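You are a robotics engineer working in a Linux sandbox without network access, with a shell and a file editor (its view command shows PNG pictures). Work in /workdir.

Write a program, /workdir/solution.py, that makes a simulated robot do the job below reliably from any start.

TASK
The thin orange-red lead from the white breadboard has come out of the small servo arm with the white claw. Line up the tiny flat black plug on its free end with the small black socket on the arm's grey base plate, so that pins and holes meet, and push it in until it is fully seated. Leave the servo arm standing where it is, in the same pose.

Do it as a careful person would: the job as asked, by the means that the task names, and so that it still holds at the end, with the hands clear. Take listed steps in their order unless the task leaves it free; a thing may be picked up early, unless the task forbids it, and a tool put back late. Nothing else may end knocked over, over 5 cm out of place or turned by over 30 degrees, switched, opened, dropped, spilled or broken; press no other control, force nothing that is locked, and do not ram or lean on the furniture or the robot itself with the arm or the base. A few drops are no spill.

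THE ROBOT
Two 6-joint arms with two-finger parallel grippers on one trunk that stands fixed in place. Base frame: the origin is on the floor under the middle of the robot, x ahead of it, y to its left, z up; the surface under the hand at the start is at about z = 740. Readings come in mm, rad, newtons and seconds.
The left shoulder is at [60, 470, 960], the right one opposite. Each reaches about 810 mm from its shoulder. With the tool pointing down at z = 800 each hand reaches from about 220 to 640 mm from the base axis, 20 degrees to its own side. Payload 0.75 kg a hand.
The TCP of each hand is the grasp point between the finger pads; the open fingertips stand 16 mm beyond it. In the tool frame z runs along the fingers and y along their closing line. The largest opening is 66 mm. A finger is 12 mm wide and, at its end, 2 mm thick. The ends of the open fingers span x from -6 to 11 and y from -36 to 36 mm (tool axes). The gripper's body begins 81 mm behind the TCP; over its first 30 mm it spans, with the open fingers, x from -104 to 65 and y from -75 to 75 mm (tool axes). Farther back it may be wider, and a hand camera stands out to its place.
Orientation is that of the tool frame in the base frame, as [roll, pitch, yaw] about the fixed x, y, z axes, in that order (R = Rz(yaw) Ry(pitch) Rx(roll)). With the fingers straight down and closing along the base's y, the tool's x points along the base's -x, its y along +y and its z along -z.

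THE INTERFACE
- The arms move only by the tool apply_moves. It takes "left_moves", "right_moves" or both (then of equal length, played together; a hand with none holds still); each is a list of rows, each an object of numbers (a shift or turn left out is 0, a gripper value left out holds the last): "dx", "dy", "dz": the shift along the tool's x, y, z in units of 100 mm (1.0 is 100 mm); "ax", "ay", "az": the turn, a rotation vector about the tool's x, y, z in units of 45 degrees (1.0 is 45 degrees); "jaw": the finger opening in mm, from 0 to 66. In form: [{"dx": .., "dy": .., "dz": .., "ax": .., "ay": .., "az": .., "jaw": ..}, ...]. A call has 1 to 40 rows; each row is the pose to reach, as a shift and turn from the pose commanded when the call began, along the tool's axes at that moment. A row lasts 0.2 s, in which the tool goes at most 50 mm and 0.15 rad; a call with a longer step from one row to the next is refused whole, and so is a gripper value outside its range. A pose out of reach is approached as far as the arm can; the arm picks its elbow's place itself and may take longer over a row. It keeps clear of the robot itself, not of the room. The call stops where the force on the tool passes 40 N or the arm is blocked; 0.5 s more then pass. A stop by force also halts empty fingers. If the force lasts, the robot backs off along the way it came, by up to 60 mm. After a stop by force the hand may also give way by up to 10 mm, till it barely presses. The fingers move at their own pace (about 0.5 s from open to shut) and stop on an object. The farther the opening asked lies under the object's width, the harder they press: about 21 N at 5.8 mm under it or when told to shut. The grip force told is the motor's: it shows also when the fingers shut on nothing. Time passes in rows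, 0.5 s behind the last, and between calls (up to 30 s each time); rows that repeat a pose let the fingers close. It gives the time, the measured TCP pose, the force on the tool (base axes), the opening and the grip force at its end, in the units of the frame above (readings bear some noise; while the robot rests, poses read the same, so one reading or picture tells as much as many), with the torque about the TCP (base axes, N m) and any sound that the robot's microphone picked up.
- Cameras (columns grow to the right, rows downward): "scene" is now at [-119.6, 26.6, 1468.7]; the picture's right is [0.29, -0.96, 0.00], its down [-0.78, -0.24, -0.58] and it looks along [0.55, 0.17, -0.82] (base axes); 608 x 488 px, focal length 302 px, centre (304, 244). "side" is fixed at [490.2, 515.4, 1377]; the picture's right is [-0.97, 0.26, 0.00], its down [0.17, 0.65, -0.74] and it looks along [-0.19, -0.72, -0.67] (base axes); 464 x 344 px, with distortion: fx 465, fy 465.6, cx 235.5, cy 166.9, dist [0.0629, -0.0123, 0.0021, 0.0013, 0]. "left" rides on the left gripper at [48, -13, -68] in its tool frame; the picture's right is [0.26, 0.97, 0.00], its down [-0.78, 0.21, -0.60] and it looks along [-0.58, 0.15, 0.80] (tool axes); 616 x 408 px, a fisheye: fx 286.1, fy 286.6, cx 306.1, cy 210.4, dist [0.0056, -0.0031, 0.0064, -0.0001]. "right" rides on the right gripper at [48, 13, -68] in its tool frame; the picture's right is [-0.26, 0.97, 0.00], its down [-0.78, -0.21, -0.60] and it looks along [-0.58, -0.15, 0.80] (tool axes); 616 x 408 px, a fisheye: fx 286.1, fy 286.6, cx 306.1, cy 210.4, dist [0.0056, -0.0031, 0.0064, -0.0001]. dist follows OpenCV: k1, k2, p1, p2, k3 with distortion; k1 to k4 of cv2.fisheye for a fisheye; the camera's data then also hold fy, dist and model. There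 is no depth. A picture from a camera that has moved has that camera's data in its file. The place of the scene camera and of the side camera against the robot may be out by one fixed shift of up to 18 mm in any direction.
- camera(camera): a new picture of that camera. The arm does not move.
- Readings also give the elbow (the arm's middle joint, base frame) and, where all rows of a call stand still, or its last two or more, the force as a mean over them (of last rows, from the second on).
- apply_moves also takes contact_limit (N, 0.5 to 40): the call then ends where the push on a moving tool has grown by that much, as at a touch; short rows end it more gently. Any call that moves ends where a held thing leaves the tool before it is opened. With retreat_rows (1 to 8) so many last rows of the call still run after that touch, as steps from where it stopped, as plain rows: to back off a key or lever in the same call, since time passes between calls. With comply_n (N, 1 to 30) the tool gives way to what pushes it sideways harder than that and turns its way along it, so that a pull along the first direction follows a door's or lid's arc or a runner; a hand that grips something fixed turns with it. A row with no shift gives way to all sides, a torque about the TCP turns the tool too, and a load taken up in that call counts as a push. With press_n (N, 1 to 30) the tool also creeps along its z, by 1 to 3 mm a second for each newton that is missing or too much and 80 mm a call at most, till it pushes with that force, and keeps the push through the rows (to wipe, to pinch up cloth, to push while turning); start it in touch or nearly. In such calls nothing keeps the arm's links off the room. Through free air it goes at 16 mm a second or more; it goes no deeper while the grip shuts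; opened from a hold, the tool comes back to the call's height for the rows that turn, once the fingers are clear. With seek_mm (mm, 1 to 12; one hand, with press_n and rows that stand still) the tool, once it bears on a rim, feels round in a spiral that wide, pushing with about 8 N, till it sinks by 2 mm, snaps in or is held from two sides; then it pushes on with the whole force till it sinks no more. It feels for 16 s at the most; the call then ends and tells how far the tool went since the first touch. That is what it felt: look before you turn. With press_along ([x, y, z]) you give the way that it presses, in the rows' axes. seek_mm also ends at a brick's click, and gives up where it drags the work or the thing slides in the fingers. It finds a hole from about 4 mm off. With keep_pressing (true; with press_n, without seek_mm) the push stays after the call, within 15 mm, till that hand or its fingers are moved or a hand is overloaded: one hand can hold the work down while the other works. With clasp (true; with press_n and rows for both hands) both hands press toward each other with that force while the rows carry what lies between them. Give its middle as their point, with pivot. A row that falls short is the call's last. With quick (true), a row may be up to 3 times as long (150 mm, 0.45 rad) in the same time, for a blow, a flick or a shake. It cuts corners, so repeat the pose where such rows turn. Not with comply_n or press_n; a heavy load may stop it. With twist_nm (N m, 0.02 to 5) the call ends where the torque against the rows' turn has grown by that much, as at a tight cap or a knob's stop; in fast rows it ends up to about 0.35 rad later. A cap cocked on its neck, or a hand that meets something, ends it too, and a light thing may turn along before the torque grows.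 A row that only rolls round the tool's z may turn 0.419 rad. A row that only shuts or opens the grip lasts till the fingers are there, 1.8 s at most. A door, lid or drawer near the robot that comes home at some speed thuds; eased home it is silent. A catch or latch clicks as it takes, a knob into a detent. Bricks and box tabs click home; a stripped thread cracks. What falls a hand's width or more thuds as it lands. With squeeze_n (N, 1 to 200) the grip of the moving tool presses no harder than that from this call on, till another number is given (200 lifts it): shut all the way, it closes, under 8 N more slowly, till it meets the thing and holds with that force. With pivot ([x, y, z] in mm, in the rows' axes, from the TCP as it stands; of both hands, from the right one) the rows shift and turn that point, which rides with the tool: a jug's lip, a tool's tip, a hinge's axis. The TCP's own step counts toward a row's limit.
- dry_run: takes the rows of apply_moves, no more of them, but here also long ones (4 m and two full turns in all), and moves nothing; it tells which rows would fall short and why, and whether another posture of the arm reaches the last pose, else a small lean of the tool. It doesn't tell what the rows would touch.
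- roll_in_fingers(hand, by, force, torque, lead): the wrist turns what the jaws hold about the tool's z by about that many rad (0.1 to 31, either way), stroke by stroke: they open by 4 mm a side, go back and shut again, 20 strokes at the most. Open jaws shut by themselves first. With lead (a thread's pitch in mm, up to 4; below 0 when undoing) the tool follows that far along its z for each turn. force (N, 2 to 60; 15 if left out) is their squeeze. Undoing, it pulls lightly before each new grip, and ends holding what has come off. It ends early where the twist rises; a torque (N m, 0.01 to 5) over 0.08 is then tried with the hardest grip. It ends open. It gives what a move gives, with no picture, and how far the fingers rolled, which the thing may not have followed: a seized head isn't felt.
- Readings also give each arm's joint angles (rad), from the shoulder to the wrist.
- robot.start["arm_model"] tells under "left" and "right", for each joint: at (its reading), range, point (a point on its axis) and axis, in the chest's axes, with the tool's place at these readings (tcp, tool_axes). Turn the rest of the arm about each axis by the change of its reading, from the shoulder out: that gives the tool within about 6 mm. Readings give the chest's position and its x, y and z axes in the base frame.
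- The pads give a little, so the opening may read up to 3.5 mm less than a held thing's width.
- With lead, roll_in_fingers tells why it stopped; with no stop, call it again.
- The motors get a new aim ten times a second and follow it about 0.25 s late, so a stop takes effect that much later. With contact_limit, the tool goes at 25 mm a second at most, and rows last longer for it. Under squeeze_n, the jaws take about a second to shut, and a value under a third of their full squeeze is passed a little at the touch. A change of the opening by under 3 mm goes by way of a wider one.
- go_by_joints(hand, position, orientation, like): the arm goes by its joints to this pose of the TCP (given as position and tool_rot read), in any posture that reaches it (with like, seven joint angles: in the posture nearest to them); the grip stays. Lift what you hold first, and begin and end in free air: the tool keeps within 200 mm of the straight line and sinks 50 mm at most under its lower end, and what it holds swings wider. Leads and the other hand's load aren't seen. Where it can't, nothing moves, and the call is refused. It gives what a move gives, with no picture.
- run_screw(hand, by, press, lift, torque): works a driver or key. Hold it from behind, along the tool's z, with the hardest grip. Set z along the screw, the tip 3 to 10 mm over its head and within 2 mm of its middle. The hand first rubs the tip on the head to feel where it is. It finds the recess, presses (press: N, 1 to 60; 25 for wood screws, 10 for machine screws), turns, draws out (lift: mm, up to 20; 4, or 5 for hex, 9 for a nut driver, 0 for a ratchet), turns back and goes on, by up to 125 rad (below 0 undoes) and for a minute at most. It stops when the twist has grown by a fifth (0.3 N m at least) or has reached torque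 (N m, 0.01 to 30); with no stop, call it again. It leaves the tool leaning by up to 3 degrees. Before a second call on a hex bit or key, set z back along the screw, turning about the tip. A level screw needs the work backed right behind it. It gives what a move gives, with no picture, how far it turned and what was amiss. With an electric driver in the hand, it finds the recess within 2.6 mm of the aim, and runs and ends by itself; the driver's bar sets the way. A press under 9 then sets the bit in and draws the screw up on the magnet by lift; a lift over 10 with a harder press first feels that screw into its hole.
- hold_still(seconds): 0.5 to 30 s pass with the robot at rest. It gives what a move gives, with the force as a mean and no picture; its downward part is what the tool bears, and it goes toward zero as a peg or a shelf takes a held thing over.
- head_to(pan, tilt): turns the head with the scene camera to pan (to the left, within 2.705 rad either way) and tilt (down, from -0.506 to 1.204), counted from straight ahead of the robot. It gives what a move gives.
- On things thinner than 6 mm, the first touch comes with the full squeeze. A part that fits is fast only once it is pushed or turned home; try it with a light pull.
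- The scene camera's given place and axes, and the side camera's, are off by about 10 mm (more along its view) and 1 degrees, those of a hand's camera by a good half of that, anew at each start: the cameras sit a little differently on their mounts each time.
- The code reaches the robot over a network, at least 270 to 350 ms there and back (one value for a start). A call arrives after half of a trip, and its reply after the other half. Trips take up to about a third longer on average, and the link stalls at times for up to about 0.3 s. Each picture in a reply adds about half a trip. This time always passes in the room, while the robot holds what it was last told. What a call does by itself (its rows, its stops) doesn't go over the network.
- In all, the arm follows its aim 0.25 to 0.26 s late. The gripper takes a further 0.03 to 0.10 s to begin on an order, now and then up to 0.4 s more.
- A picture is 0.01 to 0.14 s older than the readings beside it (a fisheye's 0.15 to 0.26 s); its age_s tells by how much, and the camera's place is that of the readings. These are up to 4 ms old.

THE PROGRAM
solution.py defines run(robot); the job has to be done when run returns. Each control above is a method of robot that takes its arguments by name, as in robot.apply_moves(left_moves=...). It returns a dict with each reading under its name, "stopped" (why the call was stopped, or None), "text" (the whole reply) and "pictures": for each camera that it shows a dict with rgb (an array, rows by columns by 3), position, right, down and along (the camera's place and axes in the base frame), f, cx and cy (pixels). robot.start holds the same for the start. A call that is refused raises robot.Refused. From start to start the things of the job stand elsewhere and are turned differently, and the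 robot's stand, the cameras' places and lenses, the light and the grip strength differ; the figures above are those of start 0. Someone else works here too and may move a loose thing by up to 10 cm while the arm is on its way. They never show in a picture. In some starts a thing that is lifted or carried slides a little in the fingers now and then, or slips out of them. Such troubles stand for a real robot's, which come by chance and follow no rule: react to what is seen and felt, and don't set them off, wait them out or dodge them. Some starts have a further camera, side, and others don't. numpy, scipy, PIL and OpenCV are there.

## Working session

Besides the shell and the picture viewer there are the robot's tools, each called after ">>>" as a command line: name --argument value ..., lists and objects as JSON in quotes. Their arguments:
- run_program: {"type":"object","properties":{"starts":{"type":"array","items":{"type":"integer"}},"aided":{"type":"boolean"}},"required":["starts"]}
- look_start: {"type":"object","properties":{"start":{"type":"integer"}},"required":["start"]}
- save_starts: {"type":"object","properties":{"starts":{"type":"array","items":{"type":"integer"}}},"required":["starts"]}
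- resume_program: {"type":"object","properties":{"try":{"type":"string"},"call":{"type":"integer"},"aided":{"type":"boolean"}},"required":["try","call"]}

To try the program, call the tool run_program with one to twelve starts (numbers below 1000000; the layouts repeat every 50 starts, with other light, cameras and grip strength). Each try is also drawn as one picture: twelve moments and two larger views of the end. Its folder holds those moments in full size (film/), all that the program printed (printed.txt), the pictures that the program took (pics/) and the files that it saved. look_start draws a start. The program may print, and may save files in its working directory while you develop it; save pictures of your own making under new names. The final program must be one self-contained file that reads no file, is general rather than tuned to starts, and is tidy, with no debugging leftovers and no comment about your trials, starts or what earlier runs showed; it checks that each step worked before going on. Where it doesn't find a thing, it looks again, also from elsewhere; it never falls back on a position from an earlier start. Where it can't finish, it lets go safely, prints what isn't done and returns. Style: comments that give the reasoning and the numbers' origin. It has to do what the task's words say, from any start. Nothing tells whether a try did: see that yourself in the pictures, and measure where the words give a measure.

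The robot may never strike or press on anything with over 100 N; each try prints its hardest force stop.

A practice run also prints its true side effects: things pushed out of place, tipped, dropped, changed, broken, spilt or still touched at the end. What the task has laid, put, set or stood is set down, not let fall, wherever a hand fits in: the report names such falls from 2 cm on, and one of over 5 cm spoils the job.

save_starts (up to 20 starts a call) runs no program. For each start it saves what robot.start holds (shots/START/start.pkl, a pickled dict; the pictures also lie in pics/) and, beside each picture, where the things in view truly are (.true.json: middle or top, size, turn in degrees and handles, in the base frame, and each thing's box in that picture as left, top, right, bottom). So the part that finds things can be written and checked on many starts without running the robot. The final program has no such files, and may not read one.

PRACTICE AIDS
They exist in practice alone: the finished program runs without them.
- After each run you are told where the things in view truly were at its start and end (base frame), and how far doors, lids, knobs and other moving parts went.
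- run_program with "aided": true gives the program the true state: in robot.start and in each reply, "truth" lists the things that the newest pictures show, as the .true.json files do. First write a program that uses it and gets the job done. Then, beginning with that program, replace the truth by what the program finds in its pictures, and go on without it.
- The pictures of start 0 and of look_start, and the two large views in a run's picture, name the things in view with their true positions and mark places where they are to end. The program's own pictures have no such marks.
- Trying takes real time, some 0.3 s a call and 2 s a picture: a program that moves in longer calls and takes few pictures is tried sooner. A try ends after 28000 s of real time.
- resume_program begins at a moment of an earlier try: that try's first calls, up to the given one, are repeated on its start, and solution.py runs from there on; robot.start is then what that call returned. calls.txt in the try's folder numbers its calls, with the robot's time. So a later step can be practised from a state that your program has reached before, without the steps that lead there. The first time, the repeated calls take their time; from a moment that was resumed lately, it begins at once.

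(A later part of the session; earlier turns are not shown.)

```bash
cd /workdir/dev; cat src/90_job.py
```

```text
# ---------------------------------------------------------------- the job

HOVER = 10.0  # above the seat; the lead's arch then still passes under the boom
ABOVE = pose([-6, 0, HOVER])  # a little away from the servo, as the hand arrives some millimetres off
SLACK = 12.0
ATTEMPTS, PATIENCE = 12, 1200.0  # seconds; an attempt takes about 100


class Job(Planner):
    def __init__(self, link):
        super().__init__(link)
        self.expected = None  # where the plug was left
        self.working = None   # the arm whose hand is down among the things
        self.put_down = None  # the tool pose at which that hand, if shut, can let go
        self.drags = 0

    def attempt(self):
        """One go at the job, from wherever the plug lies; tells whether it ended seated."""
        if self.rig_has_moved():
            self.survey()
        plug, lead = self.find_plug(self.expected)
        self.expected, grip = lead[0], Grip(np.inf)
        if plug is not None:
            self.at_rest, grip = self.at_rest or (plug, lead), self.plan_grip(plug, lead)
        drag = self.plan_drag(lead) if grip.cost > 2.5 else Drag(np.inf)
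        # Each drag that did not help counts against the next.
        if drag.cost + self.drags < grip.cost:
            self.drag(drag, lead)
            return False
        if np.isinf(grip.cost):
            raise Failed("neither hand can get at the plug or its lead")
        self.tried.append(grip)
        self.plug_in(grip, self.pick(grip, plug))
        seated = grip.arm.tool
        self.let_go()
        if not self.link.snapped:
            raise Failed("the plug came out again when it was let go")
        if not self.display_lit():
            self.unplug(grip, seated)
            raise Failed("the display stays dark, so the pins have not met")
        return True

    def stand_off(self, arm, tool, opening):
        self.park(self.other(arm))
        self.travel(arm, tool @ STAND_OFF, opening)
        arm.creep(tool @ STAND_OFF)
        self.check_rig()
        self.working = arm

    def check_rig(self):
        if self.rig_has_moved():
            raise Failed("the servo arm has been moved")

    def close_on(self, arm, tool):
        for back in (12, 5, 2, 0, -0.5):  # friction stops the hand a little short
            arm.creep(tool @ pose([0, 0, -back]))
        self.put_down = tool
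        arm.grip(0, 5)

    def drag(self, drag, lead):
        """Draws the lead along the bench; the plug trails and stands up again by itself."""
        arm = drag.arm
        self.stand_off(arm, drag.start, 16)
        arm.creep(drag.start @ pose([0, 0, -35]))
        self.close_on(arm, self.aim_at_lead(arm, drag.start, lead))
        self.drags += 1
        self.carry(arm, drag.end)
        self.put_down = drag.end
        # The lead is too thin to show in the opening, but the camera sees it leave the fingers.
        view = arm.look()
        seam = view.silhouette(arm.tool, boxes([5, -7, 0, 13, 7, 18]))
        DBG('lead', arm.opening, float(view.orange[seam].max()))
        if view.orange[seam].max() < 0.3:
            raise Failed("the lead has not come along")
        self.expected = self.expected + apply(drag.end, FINGERTIP) - apply(drag.start, FINGERTIP)

    def aim_at_lead(self, arm, tool, lead):
        """Corrects the tool pose by where the lead shows from just behind it."""
        view, near = arm.look(), lead[length(lead - apply(tool, FINGERTIP)) < 40]
        shifts = np.stack(combinations(np.arange(-6, 7), np.arange(-12, 13), [0]), axis=1) @ tool[:3, :3].T
        pixels = view.project(near + shifts[:, None])
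        wire = np.minimum(2 * cv2.GaussianBlur(view.orange, (0, 0), 2), 1)
        share = sample(wire, pixels, mode="constant").sum(axis=1) / np.maximum(view.sees(pixels).sum(axis=1), 6)
        best = np.argmax(share - 0.01 * length(shifts))
        DBG('aim', shifts[best] @ tool[:3, :3], float(share[best]))
        if share[best] < 0.4:
            raise Failed("the lead is not where it was seen")
        arm.creep(shifted(tool, shifts[best]) @ pose([0, 0, -25]))
        return shifted(tool, shifts[best])

    def carry(self, arm, goal):
        """Takes what the hand holds to goal, just clear of the bench, and sets it down."""
        arm.follow(arm.sweep(arm.tool, shifted(arm.tool, [0, 0, 5])))
        arm.follow(self.low_route(arm, shifted(goal, [0, 0, 5])))
        for _ in range(2):
            arm.creep(goal)

    def pick(self, grip, plug):
        """Takes the plug, looking at it again on the way in; gives its pose in the hand."""
        arm, approach, sights = grip.arm, inv(plug) @ grip.tool, []
        self.stand_off(arm, grip.tool, grip.opening)
        x = np.zeros(6)
        for back in (35, 20, 12):
            # Each picture is fitted alone: the play in the joints spoils so short a baseline.
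            view = arm.look()
            sight = (view, lambda x: inv(view.frame) @ nudged(plug, x), plug_outline(view))
            x[:3] += view.frame[:3, :3] @ best_slide(view, sight[1](x), sight[2])
            x, _, share = fit_outlines([sight], [3, 3, 2, 0.03, 0.03, 0.03], (5, 4, 3, 2, 2), x)
            (DBG if back == 12 else DBG2)('approach', x[:3], np.degrees(x[3:]), share)
            if share < 0.5:
                raise Failed("the plug is not where it was seen")
            arm.creep(nudged(plug, x) @ approach @ pose([0, 0, -back]))
        self.close_on(arm, nudged(plug, x) @ approach)
        self.expected = None
        arm.follow(arm.sweep(arm.tool, self.put_down @ pose([0, 0, -20])))
        return self.sight_held(grip, grip.held)

    def sight_held(self, grip, held):
        """The plug's pose in the hand, seen against the bright bench."""
        arm = grip.arm
        # The pads give by about a millimetre, and a plug that sits askew is wider.
        if not -2.2 < arm.opening - grip.width < 2:
            raise Failed(f"the fingers are {arm.opening} mm apart, not on the plug as planned")
        view = arm.look()
        sight = (view, lambda x: inv(arm.mount) @ nudged(held, x), plug_outline(view))
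        # Between the pads it can slide and pivot. Held edgewise it may also sit askew, and a
        # pivot is believed only if it shows plainly: face on, it hardly changes the outline.
        spread = [1.5, 0.3, 1.5, 0.04, 0.025, 0.04] if grip.width == EDGEWISE else [1.5, 0.2, 1.5, 0.02, 0.08, 0.02]
        starts = [[x, 0, z, 0, angle, 0] for x, z, angle in itertools.product((0, -3, 3), (0, -3, 3), (0, -0.3, 0.3))]
        fits = [fit_outlines([sight], spread, (6, 4, 3, 2, 2), start) for start in starts]
        x, _, share = max(fits, key=lambda fit: fit[2] - 0.02 * length(fit[0] / spread))
        DBG('held', arm.opening, x[:3], np.degrees(x[3:]), share)
        if share < 0.4:
            raise Failed("the plug does not show between the fingers")
        return arm.mount @ sight[1](x)

    def plug_in(self, grip, held):
        arm = grip.arm
        self.check_rig()
        # The plug may slide on the way, so look again where it last has a bright ground.
        path = np.array([arm.tool, *self.low_route(arm, self.rig @ ABOVE @ self.seat_for(grip, held) @ inv(held))])
        eyes, plugs = (apply(inv(self.rig) @ path, part[:3, 3]) for part in (arm.mount, held))
        bright = np.isinf(hits(eyes, unit(plugs - eyes), RIG, 12.0))
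        way = path[:np.flatnonzero(bright).max(initial=0) + 1]
        for _ in range(3):
            arm.follow(way)
            held, opening = self.sight_held(grip, held), arm.opening
            seat = self.seat_for(grip, held)
            above = self.rig @ ABOVE @ seat @ inv(held)
            self.gain_slack(arm, above)
            arm.follow(self.low_route(arm, above))
            arm.creep(above)
            if self.insert(grip, self.sight_socket(arm, held) @ seat, held, opening):
                return
            arm.creep(above)
            way = self.low_route(arm, way[-1])
        raise Failed("the plug does not go into the socket")

    def seat_for(self, grip, held):
        (cost,), (seat,) = self.seating(grip.arm, held[None], grip.width, -0.5)
        if np.isinf(cost):
            raise Failed("held like this, the plug cannot be brought to the socket")
        DBG2('seat', cost, tw(inv(SEAT) @ seat))
        return seat

    def gain_slack(self, arm, above):
        """Where the lead barely reaches, draws it a little past the socket: taut, it pulls the plug out."""
        away = apply(above, FINGERTIP) - self.controller[:3, 3]
        if length(away) < TAUT - 40:
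            return
        shifts = about(Z, np.arange(-1.2, 1.21, 0.2)) @ (SLACK * unit(away * [1, 1, 0]))
        gain = shifts @ unit(away) - self.effort(arm, shifted(above, shifts), arm.opening, 5.0)
        if gain.max() > 0:
            arm.follow(self.low_route(arm, shifted(above, shifts[np.argmax(gain)])))
            DBG('slack', float(gain.max()))

    def low_route(self, arm, goal):
        """A way for a hand that holds the plug or the lead: low, without stretching the lead
        and without winding it round the servo arm."""
        ends, anchor = apply(inv(self.rig) @ [arm.tool, goal], FINGERTIP), (inv(self.rig) @ self.controller)[:3, 3]

        def round_rig(points):
            return wrapped(bearing(points) - bearing(anchor))

        def allowed(tips):
            tips = apply(inv(self.rig), tips)
            # Where the lead runs past the boom it has to stay under it.
            under = np.isfinite(hits(tips * [1, 1, 0] + [0, 0, 100], unit((anchor - tips) * [1, 1, 0]), TOWER, 30.0))
            return ((tips[:, 2] > ends[:, 2].min() - 2) & (tips[:, 2] < np.maximum(ends[:, 2].max() + 2, np.where(under, 40, 65)))
                    & (length(tips - anchor) < max(length(ends - anchor).max() + MARGIN, TAUT - 25))
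                    & ((np.cos(round_rig(tips) - round_rig(ends).mean()) > -0.95) | (abs(round_rig(ends[1])) > 2))
                    & (box_distance(tips, FOOT) > min(12, box_distance(ends, FOOT).min() - 1)))
        return self.route(arm, goal, allowed)

    def sight_socket(self, arm, held):
        """The servo arm's pose as this hand sees it from here, which cancels the arm's errors."""
        view = arm.look()
        view.free[grown(view.silhouette(arm.tool @ held, [PLUG]), 6)] = 0
        pivot = SEAT[:3, 3]
        in_camera = inv(view.frame) @ self.rig @ pose(pivot)
        sight = (view, lambda x: in_camera @ from_twist(x) @ pose(-pivot), rig_outline(view))
        fits = [fit_outlines([sight], np.repeat([1.0, 0.005], 3), (7, 5, 3, 2, 2), np.r_[offset, 0, 0, 0])
                for offset in np.vstack([np.zeros(3), 3 * sphere(8)])]
        x, _, share = max(fits, key=lambda fit: fit[2] - 0.01 * length(fit[0][:3]))
        DBG('socket', x[:3], np.degrees(x[3:]), share)
        if share < 0.3:
            self.rig_pixels = None
            raise Failed("the socket is not where it was seen")
        return view.frame @ sight[1](x)

    def insert(self, grip, seat, held, opening):
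        """Lowers the plug into the socket and pushes it home; tells whether it snapped in.

        It goes in within about 2 mm and 4 degrees, so a miss is followed by rocking it and
        by setting it down a little aside. A changed opening means that it has turned in the fingers.
        """
        arm = grip.arm
        across = (seat @ inv(held))[:3, 1]
        along = unit(np.cross(across, [0, 0, 1]))
        steps = []
        for aside in (0 * along, 3 * along, -3 * along):
            steps += [(aside + [0, 0, z], 0, 0) for z in (8, 6, 4, 3, 2, 1, 0, -0.7)]
            steps += [(aside + [0, 0, -1], angle, 2) for angle in np.radians([0, 0, -5, -10, -15, -7, 0, 5, 10, 15, 7, 0])]
        for n, (shift, angle, push) in enumerate(steps):
            if abs(arm.opening - opening) > 1.5:
                break
            tool = shifted(seat @ inv(tilted(held, angle)), shift)
            if np.isfinite(self.effort(arm, tool[None], grip.width, -1.5)[0]):
                arm.creep(tool, push=(0, 0, -push))
                DBG2('ins', n, tw(inv(seat) @ arm.tool @ held), arm.reading('ft_force'), arm.opening)
            if self.link.snapped:
                DBG('snapped at step', n)
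                for push in (4, 0.5):
                    arm.creep(arm.tool, push=(0, 0, -push))
                break
        return self.link.snapped

    def unplug(self, grip, seated):
        self.stand_off(grip.arm, seated, grip.width + 4)
        self.close_on(grip.arm, seated)
        self.put_down, self.expected = grip.tool, None
        grip.arm.creep(shifted(seated, [0, 0, HOVER]))

    def let_go(self):
        """Sets down what the hand holds, unless it is plugged in, and draws the fingers off it."""
        arm, put_down = self.working, self.put_down
        self.working = self.put_down = None
        if arm is None:
            return
        if put_down is not None and arm.holding and not self.link.snapped and apart(arm.tool, put_down) > 5:
            with reported():
                self.carry(arm, put_down)
        if self.expected is None:
            self.expected = np.r_[apply(arm.tool, FINGERTIP)[:2], TABLE + 10]
        start, opening = arm.tool, arm.opening
        if put_down is not None:
            # A hand under strain would jump as it opens, and a finger would drag the plug up.
            arm.play([arm.command_for(arm.joints)])
            arm.grip(opening + 5, 5)
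            # The hand wavers by 2 mm as it rises, so the fingers open further. Where the servo
            # leaves one of them no room, the hand gives way to the other side.
            aside = max(np.outer([0, -4, 4], [0, 1, 0]), key=lambda shift: min(self.clearance(start @ pose(shift), opening + 14), 6))
            arm.creep(start @ pose(0.4 * aside), opening + 9)
            start = start @ pose(aside)
            arm.creep(start, opening + 14)
        # Short steps at first give the lead time to slide off the fingers.
        way = start @ pose(np.outer([0.04, 0.08, 0.13, 0.19, 0.26, 0.34, 0.45, 0.6, 0.8, 1], STAND_OFF[:3, 3]))
        for tool in way[:7]:
            arm.creep(tool)
        arm.follow(way[7:])

    def display_lit(self):
        """Whether the display on the base plate shows its cyan text, some 200 square mm of it."""
        middle, views = apply(self.rig, RIG[1].mean(axis=0)), []
        arm = self.take_turn(middle)
        for _ in range(3):
            view = self.view_of(arm, middle, (200, 250, 300), views, small=True)
            views.append(view)
            red, green, blue = view.rgb[grown(view.silhouette(self.rig, RIG[1:2]), 8)].T
            cyan = (np.minimum(green, blue) > red + 40) & (green > 100)
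            area = cyan.sum() * (length(middle - view.frame[:3, 3]) / view.focal[0]) ** 2
            DBG('cyan', float(area))
            if area > 25:
                return True
        return False


def run(robot):
    job, lit = Job(Link(robot)), False
    for _ in range(ATTEMPTS):
        with reported():
            lit = job.attempt()
        with reported():
            job.let_go()
        if job.link.snapped or job.link.state["t"] > PATIENCE:
            break
    for arm in job.arms:
        with reported():
            job.park(arm)
    if not job.link.snapped:
        print("Not done: the plug is not in its socket.")
    elif not lit:
        print("Not sure: the plug is in its socket, but the display was not seen to light.")
```

```bash
cd /workdir/dev; cat src/80_grips.py src/40_plug.py
```

```text
# ---------------------------------------------------------------- choosing a grip
# Each cost is the square of a risk over the amount at which it begins to matter, so a
# grip that costs under 1 is easy and one that costs over 3 is doubtful.

# The seated plug in the servo arm's axes. It also goes in back to front, but its pins meet,
# and the display lights, only with its gold side toward the servo and its lead arching away.
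SEAT = pose([-52.0, 21.0, 22.0])
# It still goes in 3 degrees off upright and 6 degrees turned, which helps an arm at full reach.
LEEWAY = np.radians([(x, y, z) for x, y in ((0, 0), (-3, 0), (3, 0), (0, -3), (0, 3)) for z in (0, -6, 6)])
FLAT, EDGEWISE = 3.0, 12.0      # the plug's width between the fingers
STAND_OFF = pose([0, 0, -55])   # at a lean of 45 degrees this lifts the tips over the lead
TAUT = 460.0                    # from the disc's middle to the plug, with the lead straight
TURNS = np.radians([0, -25, 25, -50, 50])  # of a hand that draws the lead along

Grip = collections.namedtuple("Grip", "cost arm tool opening held width", defaults=[None] * 5)
Drag = collections.namedtuple("Drag", "cost arm start end", defaults=[None] * 3)


def tilted(held, angle):
    """The held plug, turned about the fingers' closing line through the middle of its foot."""
    foot = apply(held, [0, 0, -6])
    return pose(foot, about(Y, angle)) @ pose(-foot) @ held


def lifts_above(tools, floor):
    """How far each tool pose has to rise for the corners of the fingertips to clear the floor."""
    return np.maximum(floor - apply(tools, FINGER_BLADE[:4])[..., 2].min(axis=1), 0)


def within_blade(points):
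    """How far points in tool axes lie inside the outline of FINGER_BLADE, seen along the closing line."""
    x, back = points[..., 0], FINGERTIP[2] - points[..., 2]
    return np.min([back, x + 1.6 + 0.365 * back, 8.2 + 0.2 * back - x], axis=0)


def shove_cost(tools, openings, width, lead):
    """The cost of the fingers shoving the lead aside on their way in, which tips the plug."""
    points = apply(inv(tools), lead[2:])
    x, y, z = np.moveaxis(points, -1, 0)
    back, half = FINGERTIP[2] - z, np.reshape(openings, (-1, 1)) / 2
    # The wedge that a finger sweeps as it comes in and shuts.
    depth = np.min([within_blade(points), np.abs(y) - np.minimum(half, width / 2 + 0.1 * back),
                    half + 2.3 + 0.42 * back - np.abs(y)], axis=0)
    # The lead slides off the wedge's sides, but its blunt end carries the lead along.
    off_end = np.maximum(np.abs(x - FINGERTIP[0]) - 5, np.abs(np.abs(y) - half - 1) - 1)
    shove = np.maximum(np.maximum(depth + 2, back * np.clip(1 - off_end / 3, 0, 1)), 0)
    lever = 6 + LEAD_STEP * np.arange(2, len(lead))
    return 5 * np.tanh(((shove / lever).max(axis=1) / 0.15) ** 2 / 5)  # at worst it takes another look


class Planner(Survey):
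    """Picks grips that suit both the place where the plug lies and the socket."""

    def __init__(self, link):
        super().__init__(link)
        self.at_rest = None  # the plug and its lead as first seen
        self.tried = []      # grips that have not led to a seated plug

    def effort(self, arm, tools, opening, least):
        """The cost of each tool pose; inf where it is out of reach or leaves less room than least."""
        cost = arm.strain(arm.joints_for(tools))
        able = np.isfinite(cost)
        gap = self.clearance(tools[able], np.broadcast_to(opening, able.shape)[able])
        cost[able] += np.where(gap < least, np.inf, (np.maximum(least + 8 - gap, 0) / 6) ** 2)
        return cost

    def seating(self, arm, held, width, least=0.5):
        """For each hold, its cost at the socket and how the plug is best set there."""
        seats = SEAT @ pose([0, 0, -6], Rotation.from_rotvec(LEEWAY).as_matrix()) @ pose([0, 0, 6])
        costs = self.effort(arm, self.rig @ seats @ inv(held)[:, None], width + 4, least) + length(LEEWAY / [0.04, 0.04, 0.15]) ** 2
        seats = seats[costs.argmin(axis=1)]
        # It is good to have room to rock the plug.
        rocked = [self.effort(arm, self.rig @ seats @ inv(tilted(held, angle)), width, 0.5) for angle in (-0.12, 0.12)]
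        return 0.6 * costs.min(axis=1) + 0.2 * np.minimum(rocked, 4).sum(axis=0), seats

    def winding_cost(self, arm, plug, lead, tools, held):
        """The cost of twisting the lead between pick and socket, and of winding it round a finger.

        A wound lead is 25 mm shorter, and if it is taut the opening finger pulls the plug out.
        """
        seat, anchor = self.rig @ SEAT, self.controller[:3, 3]
        seated = seat @ inv(held)
        # The wrist cannot roll past its limits, so the joints decide which way round the hand turns.
        rolls = [arm.side * (q[:, 0] - q[:, 5] - q[:, 3] * np.cos(q[:, 4])) for q in map(arm.joints_for, (tools, seated))]
        turn = rolls[1] - rolls[0]
        turn += wrapped(bearing(seat[:3, 0]) - bearing(plug[:3, 0]) - turn)
        course = np.vstack([-plug[:3, 0], lead[4:] - plug[:3, 3], anchor - plug[:3, 3], anchor - seat[:3, 3]])
        curl = wrapped(np.diff(bearing(course))).sum() - turn
        # The lead passes over fingers that lean well, and catches only where it curls round to them.
        wrists = -inv(held)[:, :3, 2]
        ahead = (np.sign(curl) * bearing(-wrists) - 0.8) % (2 * np.pi)
        leaning = np.clip((length(wrists[:, :2]) - 0.2 - 0.4 * np.maximum(-wrists[:, 0], 0)) / 0.2, 0, 1)
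        wound = np.clip(np.abs(curl) - ahead, 0, 1) * leaning + np.clip(np.abs(curl) - 1, 0, 1) * (1 - leaning)
        taut = np.clip((length(anchor - seat[:3, 3]) - TAUT + 50) / 50, 0, 2)
        return (np.maximum(np.abs(curl) - 2.2, 0) / 1.6) ** 2 + wound * (0.3 + 2.5 * taut)

    def ways_to_hold(self, arm, width, lead):
        """Costs, tool poses, openings and holds that fit the socket; lead and tools in the plug's axes."""
        flat = width == FLAT
        # Friction holds the plug edgewise up to 30 degrees askew; beyond that it flips flat.
        heading, skew, lean, slide, rise = combinations(
            np.radians([90, 270] if flat else [0, 180]), np.radians([0] if flat else np.arange(-21, 22, 7)),
            np.radians(np.arange(-36, 57, 4)), (-2.5, 0, 2.5) if flat else [0], (0, 2) if flat else [0])
        # The tips cover the plug's middle, and their lower corner stays 3 mm above its foot.
        tips = np.c_[slide if flat else 2 * np.sin(lean), 0 * lean, np.maximum(-1.5, 6 * np.abs(np.sin(lean)) - 3) + rise]
        held = inv(pose(axes=about(Z, heading + skew)) @ pose(tips, pointing_down(0, lean)) @ pose(-FINGERTIP))
        cost = self.seating(arm, held, width)[0] + (rise / 3) ** 2 + (skew / 0.27) ** 2
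        # The camera needs a corner that stands out, and cannot tell a tilt face on or end on.
        cost += flat * ((slide - 2) / 4) ** 2 + unit(apply(inv(held), arm.mount[:3, 3])) ** [4, 0, 20] @ [0.4, 0, 0.5]
        # Fingers that shut on the flat faces swing the plug into line, so they may come at it askew.
        # Its foot's edge stays level as it swings, and the lead holds it back a little.
        k, tip, turn, room = combinations(np.flatnonzero(cost < 8), *[np.radians(np.arange(-45, 46, 15) if flat else [0])] * 2,
                                          (8, 16) if flat else (8, 16, 28))
        k, tip, turn, room = (part[np.hypot(tip, turn) < 0.8] for part in (k, tip, turn, room))
        tools = pose(axes=about(Z, turn) @ about(Y, tip)) @ pose(np.c_[0 * tip, 5 * turn, -4 * tip ** 2]) @ inv(held)[k]
        openings = np.abs(tools[:, :3, 1]) @ (PLUG[1] - PLUG[0]) + room
        cost = cost[k] + (np.hypot(tip, turn) / 0.55) ** 2 + (room / 50) ** 2 + shove_cost(tools, openings, width, lead)
        good = cost < 9
        return cost[good], tools[good], openings[good], held[k][good]

    def plan_grip(self, plug, lead):
        best, floor = Grip(np.inf), apply(plug, PLUG_SKIN)[:, 2].min()
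        for arm, width in itertools.product(self.arms, (EDGEWISE, FLAT)):
            cost, tools, openings, held = self.ways_to_hold(arm, width, apply(inv(plug), lead))
            # Where the plug has fallen over, the bench keeps the tips from covering as much of it.
            # They make up for some of that by going nearer to its foot.
            lifts = lifts_above(plug @ tools, floor)
            shifts = np.outer(lifts, [*-0.3 * plug[:2, 2], 1])
            tools, held = shifted(plug @ tools, shifts), held @ pose(-shifts @ plug[:3, :3])
            covered = np.clip(0.5 + within_blade(apply(held, PLUG_SKIN)) / 2, 0, 1).mean(axis=1)
            cost += (np.maximum(0.35 - covered, 0) / 0.1) ** 2 + (lifts / 5) ** 2 + self.winding_cost(arm, plug, lead, tools, held)
            cost += sum(apart(inv(held), inv(old.held)) < 30 for old in self.tried if old.arm is arm)
            cost, k = self.cheapest_pick(arm, cost, tools, openings, best.cost, 600)
            if cost < best.cost:
                # Tips that are to touch the bench aim 2 mm into it, which presses with about 1 N.
                best = Grip(cost, arm, shifted(tools[k], [0, 0, -min(lifts[k], 2)]), openings[k], held[k], width)
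        return best

    def cheapest_pick(self, arm, costs, tools, openings, bound, count):
        """The least cost, with the effort of getting there added, and its index.

        Of those that may stay under bound it tries count, mostly from among the cheapest.
        """
        at_least = costs + arm.strain(arm.joints_for(tools))
        if not (at_least < bound).any():
            return np.inf, None
        k = np.argsort(at_least)[np.unique(np.geomspace(1, (at_least < bound).sum(), count).astype(int)) - 1]
        costs = costs[k] + self.effort(arm, np.array([tools[k], tools[k] @ STAND_OFF]), openings[k], 7.0).max(axis=0)
        return costs.min(), k[costs.argmin()]

    def spots_for(self, plug, lead, now):
        """Where the lead, first seen as lead and lying as now, may be drawn to.

        Gives the shift to each spot and, for each of TURNS, the cost of going on from there.
        """
        anchor, handle = self.controller[:3, 3], min(13, len(lead) - 1, len(now) - 1)
        out, gone = lead[0] - anchor, now[0] - lead[0]
        swing, pull = combinations(np.arange(-0.9, 0.91, 0.1), np.arange(-50, max(TAUT - 20 - length(out), 1), 25))
        spots = anchor + about(Z, swing) @ out * (1 + np.outer(pull / length(out), [1, 1, 0]))
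        swing, pull, spots = (part[self.off_plate(spots) > 25] for part in (swing, pull, spots))
        # The plug turns along with half of the swing; what else it has turned so far is taken to go on.
        turned = bearing(now[handle] - now[0]) - bearing(lead[handle] - lead[0])
        extra = wrapped(turned - 0.5 * wrapped(bearing(out + gone) - bearing(out)))
        heading = 0.5 * swing + extra * np.clip((spots - lead[0]) @ gone / (gone @ gone + 400), 0, 1.2)
        moves = pose(spots, about(Z, heading)) @ pose(-lead[0])
        scatter = np.arange(-2, 3) * 0.35
        outcomes = moves[:, None] @ pose(lead[handle], about(Z, scatter)) @ pose(-lead[handle])
        cost = np.full(outcomes.shape[:2], 15.0)
        for arm, width in itertools.product(self.arms, (EDGEWISE, FLAT)):
            costs, tools, openings, held = self.ways_to_hold(arm, width, apply(inv(plug), lead))
            for at in np.ndindex(cost.shape if len(costs) else 0):
                there = outcomes[at] @ plug
                wound = costs + self.winding_cost(arm, there, apply(outcomes[at], lead), there @ tools, held)
                cost[at] = min(cost[at], self.cheapest_pick(arm, wound, there @ tools, openings, cost[at], 10)[0])
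        # The lead swings round the breadboard more readily than it straightens or curls.
        cost += ((swing / 0.9) ** 2 + (pull / 110) ** 2)[:, None]
        # It keeps half of the hand's turn, give or take 20 degrees.
        odds = np.exp(-((scatter[:, None] - 0.5 * TURNS) / 0.4) ** 2)
        odds /= odds.sum(axis=0)
        # From a poor spot the way leads on by a further drag.
        onward = ((cost @ odds).min(axis=1) + 3 + length(spots[:, None] - spots) / 40).min(axis=1)
        return (apply(moves, lead[handle]) - now[handle]) * [1, 1, 0], np.minimum(cost, onward[:, None]) @ odds

    def plan_drag(self, lead):
        """The best way to take hold of the lead and draw the plug to a better spot."""
        best = Drag(np.inf)
        at_rest = self.at_rest or (pose(lead[0], about(Z, bearing(lead[0] - lead[8]))), lead)
        k, heading, lean, roll = combinations(np.arange(6, len(lead) - 2, 2), np.radians([-30, 0, 30, 150, 180, 210]),
                                              np.radians(np.arange(-30, 61, 15)), (0, -0.4, 0.4))
        axes = pointing_down(heading + bearing(lead[k + 2] - lead[k - 2]), lean) @ about(X, roll)
        tools = pose(lead[k], axes) @ pose([0, 0, 5] - FINGERTIP)
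        tools = shifted(tools, np.outer(lifts_above(tools, TABLE - 0.5), [0, 0, 1]))
        # 50 mm from the plug the lead stands clear of the bench and still steers the plug.
        base = 2 * shove_cost(tools, 16.0, 0.0, lead[:24]) + ((k - 13) / 10) ** 2 + 2 * (k < 10) + (roll / 0.25) ** 2 + 2 * (lean > 0.8)
        base[(roll != 0) & (lead[k, 2] < TABLE + 10)] = np.inf  # the lower finger would meet the bench
        shifts, onward = self.spots_for(*at_rest, lead)
        # A drag has risks of its own: an arch that runs along the plug's faces readily rolls over.
        onward += 1.2 + 2 * unit(apply(inv(at_rest[0]), at_rest[1][:14])[-1, :2])[1] ** 2 + 0.8 * TURNS ** 2
        onward[length(shifts)[:, None] + 30 * np.abs(TURNS) < 25] = np.inf  # it would spring back
        for arm in self.arms:
            start = base + self.effort(arm, np.array([tools, tools @ STAND_OFF]), 16, 9.0).max(axis=0)
            n = np.flatnonzero(np.isfinite(start))
            for spot, turn in zip(*np.unravel_index(np.argsort(onward, axis=None), onward.shape)):
                if onward[spot, turn] + start.min() / 3 < best.cost:
                    ends = pose(lead[k[n]] + shifts[spot], about(Z, TURNS[turn])) @ shifted(tools[n], -lead[k[n]])
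                    cost, m = self.cheapest_pick(arm, start[n], ends, np.full(len(n), 16), 3 * (best.cost - onward[spot, turn]), 20)
                    if onward[spot, turn] + cost / 3 < best.cost:
                        best = Drag(onward[spot, turn] + cost / 3, arm, tools[n[m]], ends[m])
        return best


# ---------------------------------------------------------------- the plug and its lead
# A block of 3 x 12 x 12 mm. Its axes: z toward the lead, x out of the flat face that
# bears a band of gold contacts near the foot.

PLUG = np.array([[-1.5, -6.0, -6.0], [1.5, 6.0, 6.0]])
PLUG_SKIN = box_skin(PLUG, 2.0)
LEAD_HEIGHT = 45.0  # the lead arches about 30 mm high from a standing plug
LEAD_STEP = 4.0


def sphere(count):
    """Evenly spread unit vectors."""
    z, round_ = np.linspace(-1, 1, count), 2.39996 * np.arange(count)
    return np.c_[np.sqrt(1 - z * z) * np.cos(round_), np.sqrt(1 - z * z) * np.sin(round_), z]


def plug_outline(view):
    covered = grown(view.orange > 0.5, 2)

    def outline(in_camera):
        points, tangents = box_outline(PLUG, inv(in_camera)[:3, 3], 0.8)
        pixels, normals = outline_pixels(view, in_camera, points, tangents)
        keep = view.sees(pixels) & view.sees(pixels + 2.5 * normals) & ~sample(covered, pixels, order=0)
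        return points[keep], tangents[keep]
    return outline


def plug_spots(view):
    """Middles of lone black spots of the plug's size, and how surely a lead runs up to each."""
    black = (view.black > 0.5).astype(np.uint8)
    joined = cv2.morphologyEx(black, cv2.MORPH_OPEN, np.ones((2, 2)))
    joined = cv2.morphologyEx(joined, cv2.MORPH_CLOSE, np.ones((7, 7)))  # the lead may cross it
    _, labels, stats, middles = cv2.connectedComponentsWithStats(joined * view.free)
    scale = length(view.on_level(middles, TABLE) - view.frame[:3, 3]) / view.focal[0]
    area, span = stats[:, 4] * scale ** 2, stats[:, 2:4].max(axis=1) * scale
    spots = np.flatnonzero((area > 20) & (area < 500) & (span > 7) & (span < 36) & (scale < 4))
    wire, weights = view.orange * ~grown(black, 1), []
    for k in spots:
        (x, y), r = middles[k].astype(int), int(25 / scale[k])
        patch = np.s_[max(y - r, 0):y + r + 1, max(x - r, 0):x + r + 1]
        lead = wire[patch].sum() * scale[k] ** 2
        clutter = black[patch][~grown(labels[patch] == k, 2)].sum() * scale[k] ** 2
        weights.append((0.3 + 0.7 * min(lead / 20, 1)) / (1 + clutter / 100))
    return middles[spots], np.array(weights)


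def plug_places(views):
    """Points that look like the plug in two views or more, the likeliest first."""
    spots = [(k, view.frame[:3, 3], view.frame[:3, :3] @ ray)
             for k, view in enumerate(views) for ray in view.rays(plug_spots(view)[0])]
    found = []
    for (i, a, u), (j, b, v) in itertools.combinations(spots, 2):
        if i == j or u @ v > 0.985:
            continue
        s, t = np.linalg.lstsq(np.c_[u, -v], b - a, rcond=None)[0]
        point = (a + s * u + b + t * v) / 2
        if min(s, t) > 60 and length(a + s * u - point) < 3 and point[2] > TABLE - 8:
            votes = np.zeros(len(views))
            for k, eye, ray in spots:
                votes[k] = max(votes[k], 1 - length(np.cross(point - eye, ray)) / 10)
            found.append((votes.sum(), point))
    places = []
    for _, point in sorted(found, key=lambda entry: -entry[0]):
        if all(length(point - place) > 15 for place in places):
            places.append(point)
    return places


def fit_plug(views, near):
    """The plug's pose from close views, and the share of its outline that fits.

    The last view counts as exact; the others' frames are shifted to agree with it.
    """
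    ups = sphere(300)
    ups = pointing_down(np.arctan2(ups[:, 1], ups[:, 0]), np.arccos(-ups[:, 2]))
    guesses = pose(near, (ups[:, None] @ about(Z, np.radians(np.arange(0, 180, 12)))).reshape(-1, 3, 3))
    body = apply(guesses, np.stack(combinations([0], [-5.3, 0, 5.3], [-5.3, 0, 5.3]), axis=1))
    stub = apply(guesses, [[0, 0, 8], [0, 0, 10], [0, 0, 12]])
    score = 0
    for view in views:
        # A hard shadow passes for black too, but the plug is darker still.
        solid = np.maximum(view.black, 0.6 * view.orange) * np.clip(1.3 - 1.5 * view.grey / view.bench.mean(), 0.5, 1.1)
        solid, wire = (cv2.GaussianBlur(part, (0, 0), 1.5) for part in (solid, view.orange))
        on_body, on_stub = view.project(body), view.project(stub)
        score = score + np.max([sample(solid, on_body + slide).mean(axis=1) + 0.3 * sample(wire, on_stub + slide).mean(axis=1)
                                for slide in itertools.product(range(-8, 9, 2), repeat=2)], axis=0)
    outlines = [plug_outline(view) for view in views]
    spread = [3, 3, 3, 0.3, 0.3, 0.3] + [0.8] * 3 * (len(views) - 1) + [0.05] * 3

    def placed(guess, k):
        return lambda x: inv(shifted(views[k].frame, x[6 + 3 * k:9 + 3 * k])) @ guess @ from_twist(x)

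    fits = []
    for _ in range(8):
        guess = guesses[np.argmax(score)]
        sights = [(view, placed(guess, k), outlines[k]) for k, view in enumerate(views)]
        x = np.zeros(len(spread))
        for reaches in ((5, 4, 3, 2), (3, 2, 2)):
            x[6:] -= np.concatenate([view.frame[:3, :3] @ best_slide(view, place(x), outline) for view, place, outline in sights])
            x, _, share = fit_outlines(sights, spread, reaches, x)
        fits.append((share + score.max() / len(views), share, guess @ from_twist(x), x[6:].reshape(-1, 3)))
        score[(guesses[:, :3, 2] @ guess[:3, 2] > 0.93) & (np.abs(guesses[:, :3, 0] @ guess[:3, 0]) > 0.93)] = 0
    _, share, plug, shifts = max(fits, key=lambda fit: fit[0])
    rise = [0, 0, max(TABLE - 1 - apply(plug, PLUG_SKIN)[:, 2].min(), 0)]  # it cannot be sunk in the bench
    plug = shifted(plug, rise)
    for view, shift in zip(views, shifts + rise):
        view.frame = shifted(view.frame, shift)
    # The outline is the same in eight ways; the gold and the lead tell them apart.
    sides = plug @ pose(axes=about(Z, np.arange(8) // 4 * np.pi) @ about(X, np.arange(8) * np.pi / 2))
    return max(sides, key=lambda side: sum(gold_shown(view, side) for view in views) + trace_lead(views, side, 6)[1] / 4), share


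def facing(view, plug):
    """The cosine of the angle at which the view meets the plug's gold side."""
    return unit(apply(inv(plug), view.frame[:3, 3]))[0]


def gold_shown(view, plug):
    """About 1 where the view shows the contacts in their place, below 0 where it should and does not."""
    pixels = view.project(apply(plug, np.stack(combinations([1.5], np.arange(-4, 5), [-3, -2, -1, 2, 3, 4]), axis=1)))
    red, green, blue = (sample(view.rgb[..., k], pixels) / view.bench[k] for k in range(3))
    # This is about 0.1 for the contacts, and nothing for the orange lead that may cross them.
    band, rest = np.clip((2 * green - red - blue) / (green + 0.1), 0, 0.2).reshape(-1, 2, 3).mean(axis=(0, 2))
    return np.clip(4 * facing(view, plug) - 1, 0, 1) * (band - rest - 0.025) / 0.07


def trace_lead(views, plug, steps=45):
    """Points along the lead from the plug on, as far as all views agree on it, and their score."""
    wires = [np.minimum(1.3 * cv2.GaussianBlur(np.minimum(2 * view.orange, 1), (0, 0), 1.5), 1) for view in views]
    fan = sphere(600)
    paths, scores = apply(plug, [[[0, 0, 6 - LEAD_STEP], [0, 0, 6]]]), np.zeros(1)
    for _ in range(steps):
        straight = unit(paths[:, -1] - paths[:, -2]) @ fan.T
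        old, way = np.nonzero(straight > 0.75)
        points = paths[old, -1] + LEAD_STEP * fan[way]
        pixels = [view.project(points) for view in views]
        seen = np.sum([view.sees(at) for view, at in zip(views, pixels)], axis=0)
        support = np.sum([sample(wire, at, mode="constant") for wire, at in zip(wires, pixels)], axis=0) / np.maximum(seen, 2)
        total = scores[old] + support - 2 * (1 - straight[old, way])
        best = np.argsort(-total)
        best = best[(support[best] > 0.73) & (points[best, 2] > TABLE - 3) & (points[best, 2] < TABLE + LEAD_HEIGHT + 10)]
        # The best path into each cubic millimetre goes on, unless it has doubled back on itself.
        best = best[np.sort(np.unique(np.round(points[best]), axis=0, return_index=True)[1])[:80]]
        best = best[length(paths[old[best], :-1] - points[best, None]).min(axis=1) > 6]
        if not len(best):
            break
        paths, scores = np.concatenate([paths[old[best]], points[best, None]], axis=1), total[best]
    return paths[0, 1:], scores[0]


def lead_through(views, point, reach=45):
    """The lead that passes through a point, from one end of what the views show to the other."""
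    def onward(start, way, steps):
        axes = pointing_down(bearing(way), np.arccos(-unit(way)[2]))
        return trace_lead(views, pose(start, axes) @ pose([0, 0, -6]), steps)

    half, _ = max((onward(point, way, 6) for way in sphere(14)), key=lambda trace: trace[1])
    if len(half) < 3:
        return half
    return np.vstack([onward(point, point - half[2], reach)[0][:0:-1], onward(point, half[2] - point, reach)[0]])


def is_lead_end(views, plug, lead):
    """Whether the lead ends at this plug; a dark wire that crosses under it looks like one seen edge on."""
    if len(lead) < 9 or max(abs(facing(view, plug)) for view in views) < 0.38:
        return False
    return length(lead_through(views, lead[5], 15)[:, None] - lead).min(axis=1).max() < 32
```

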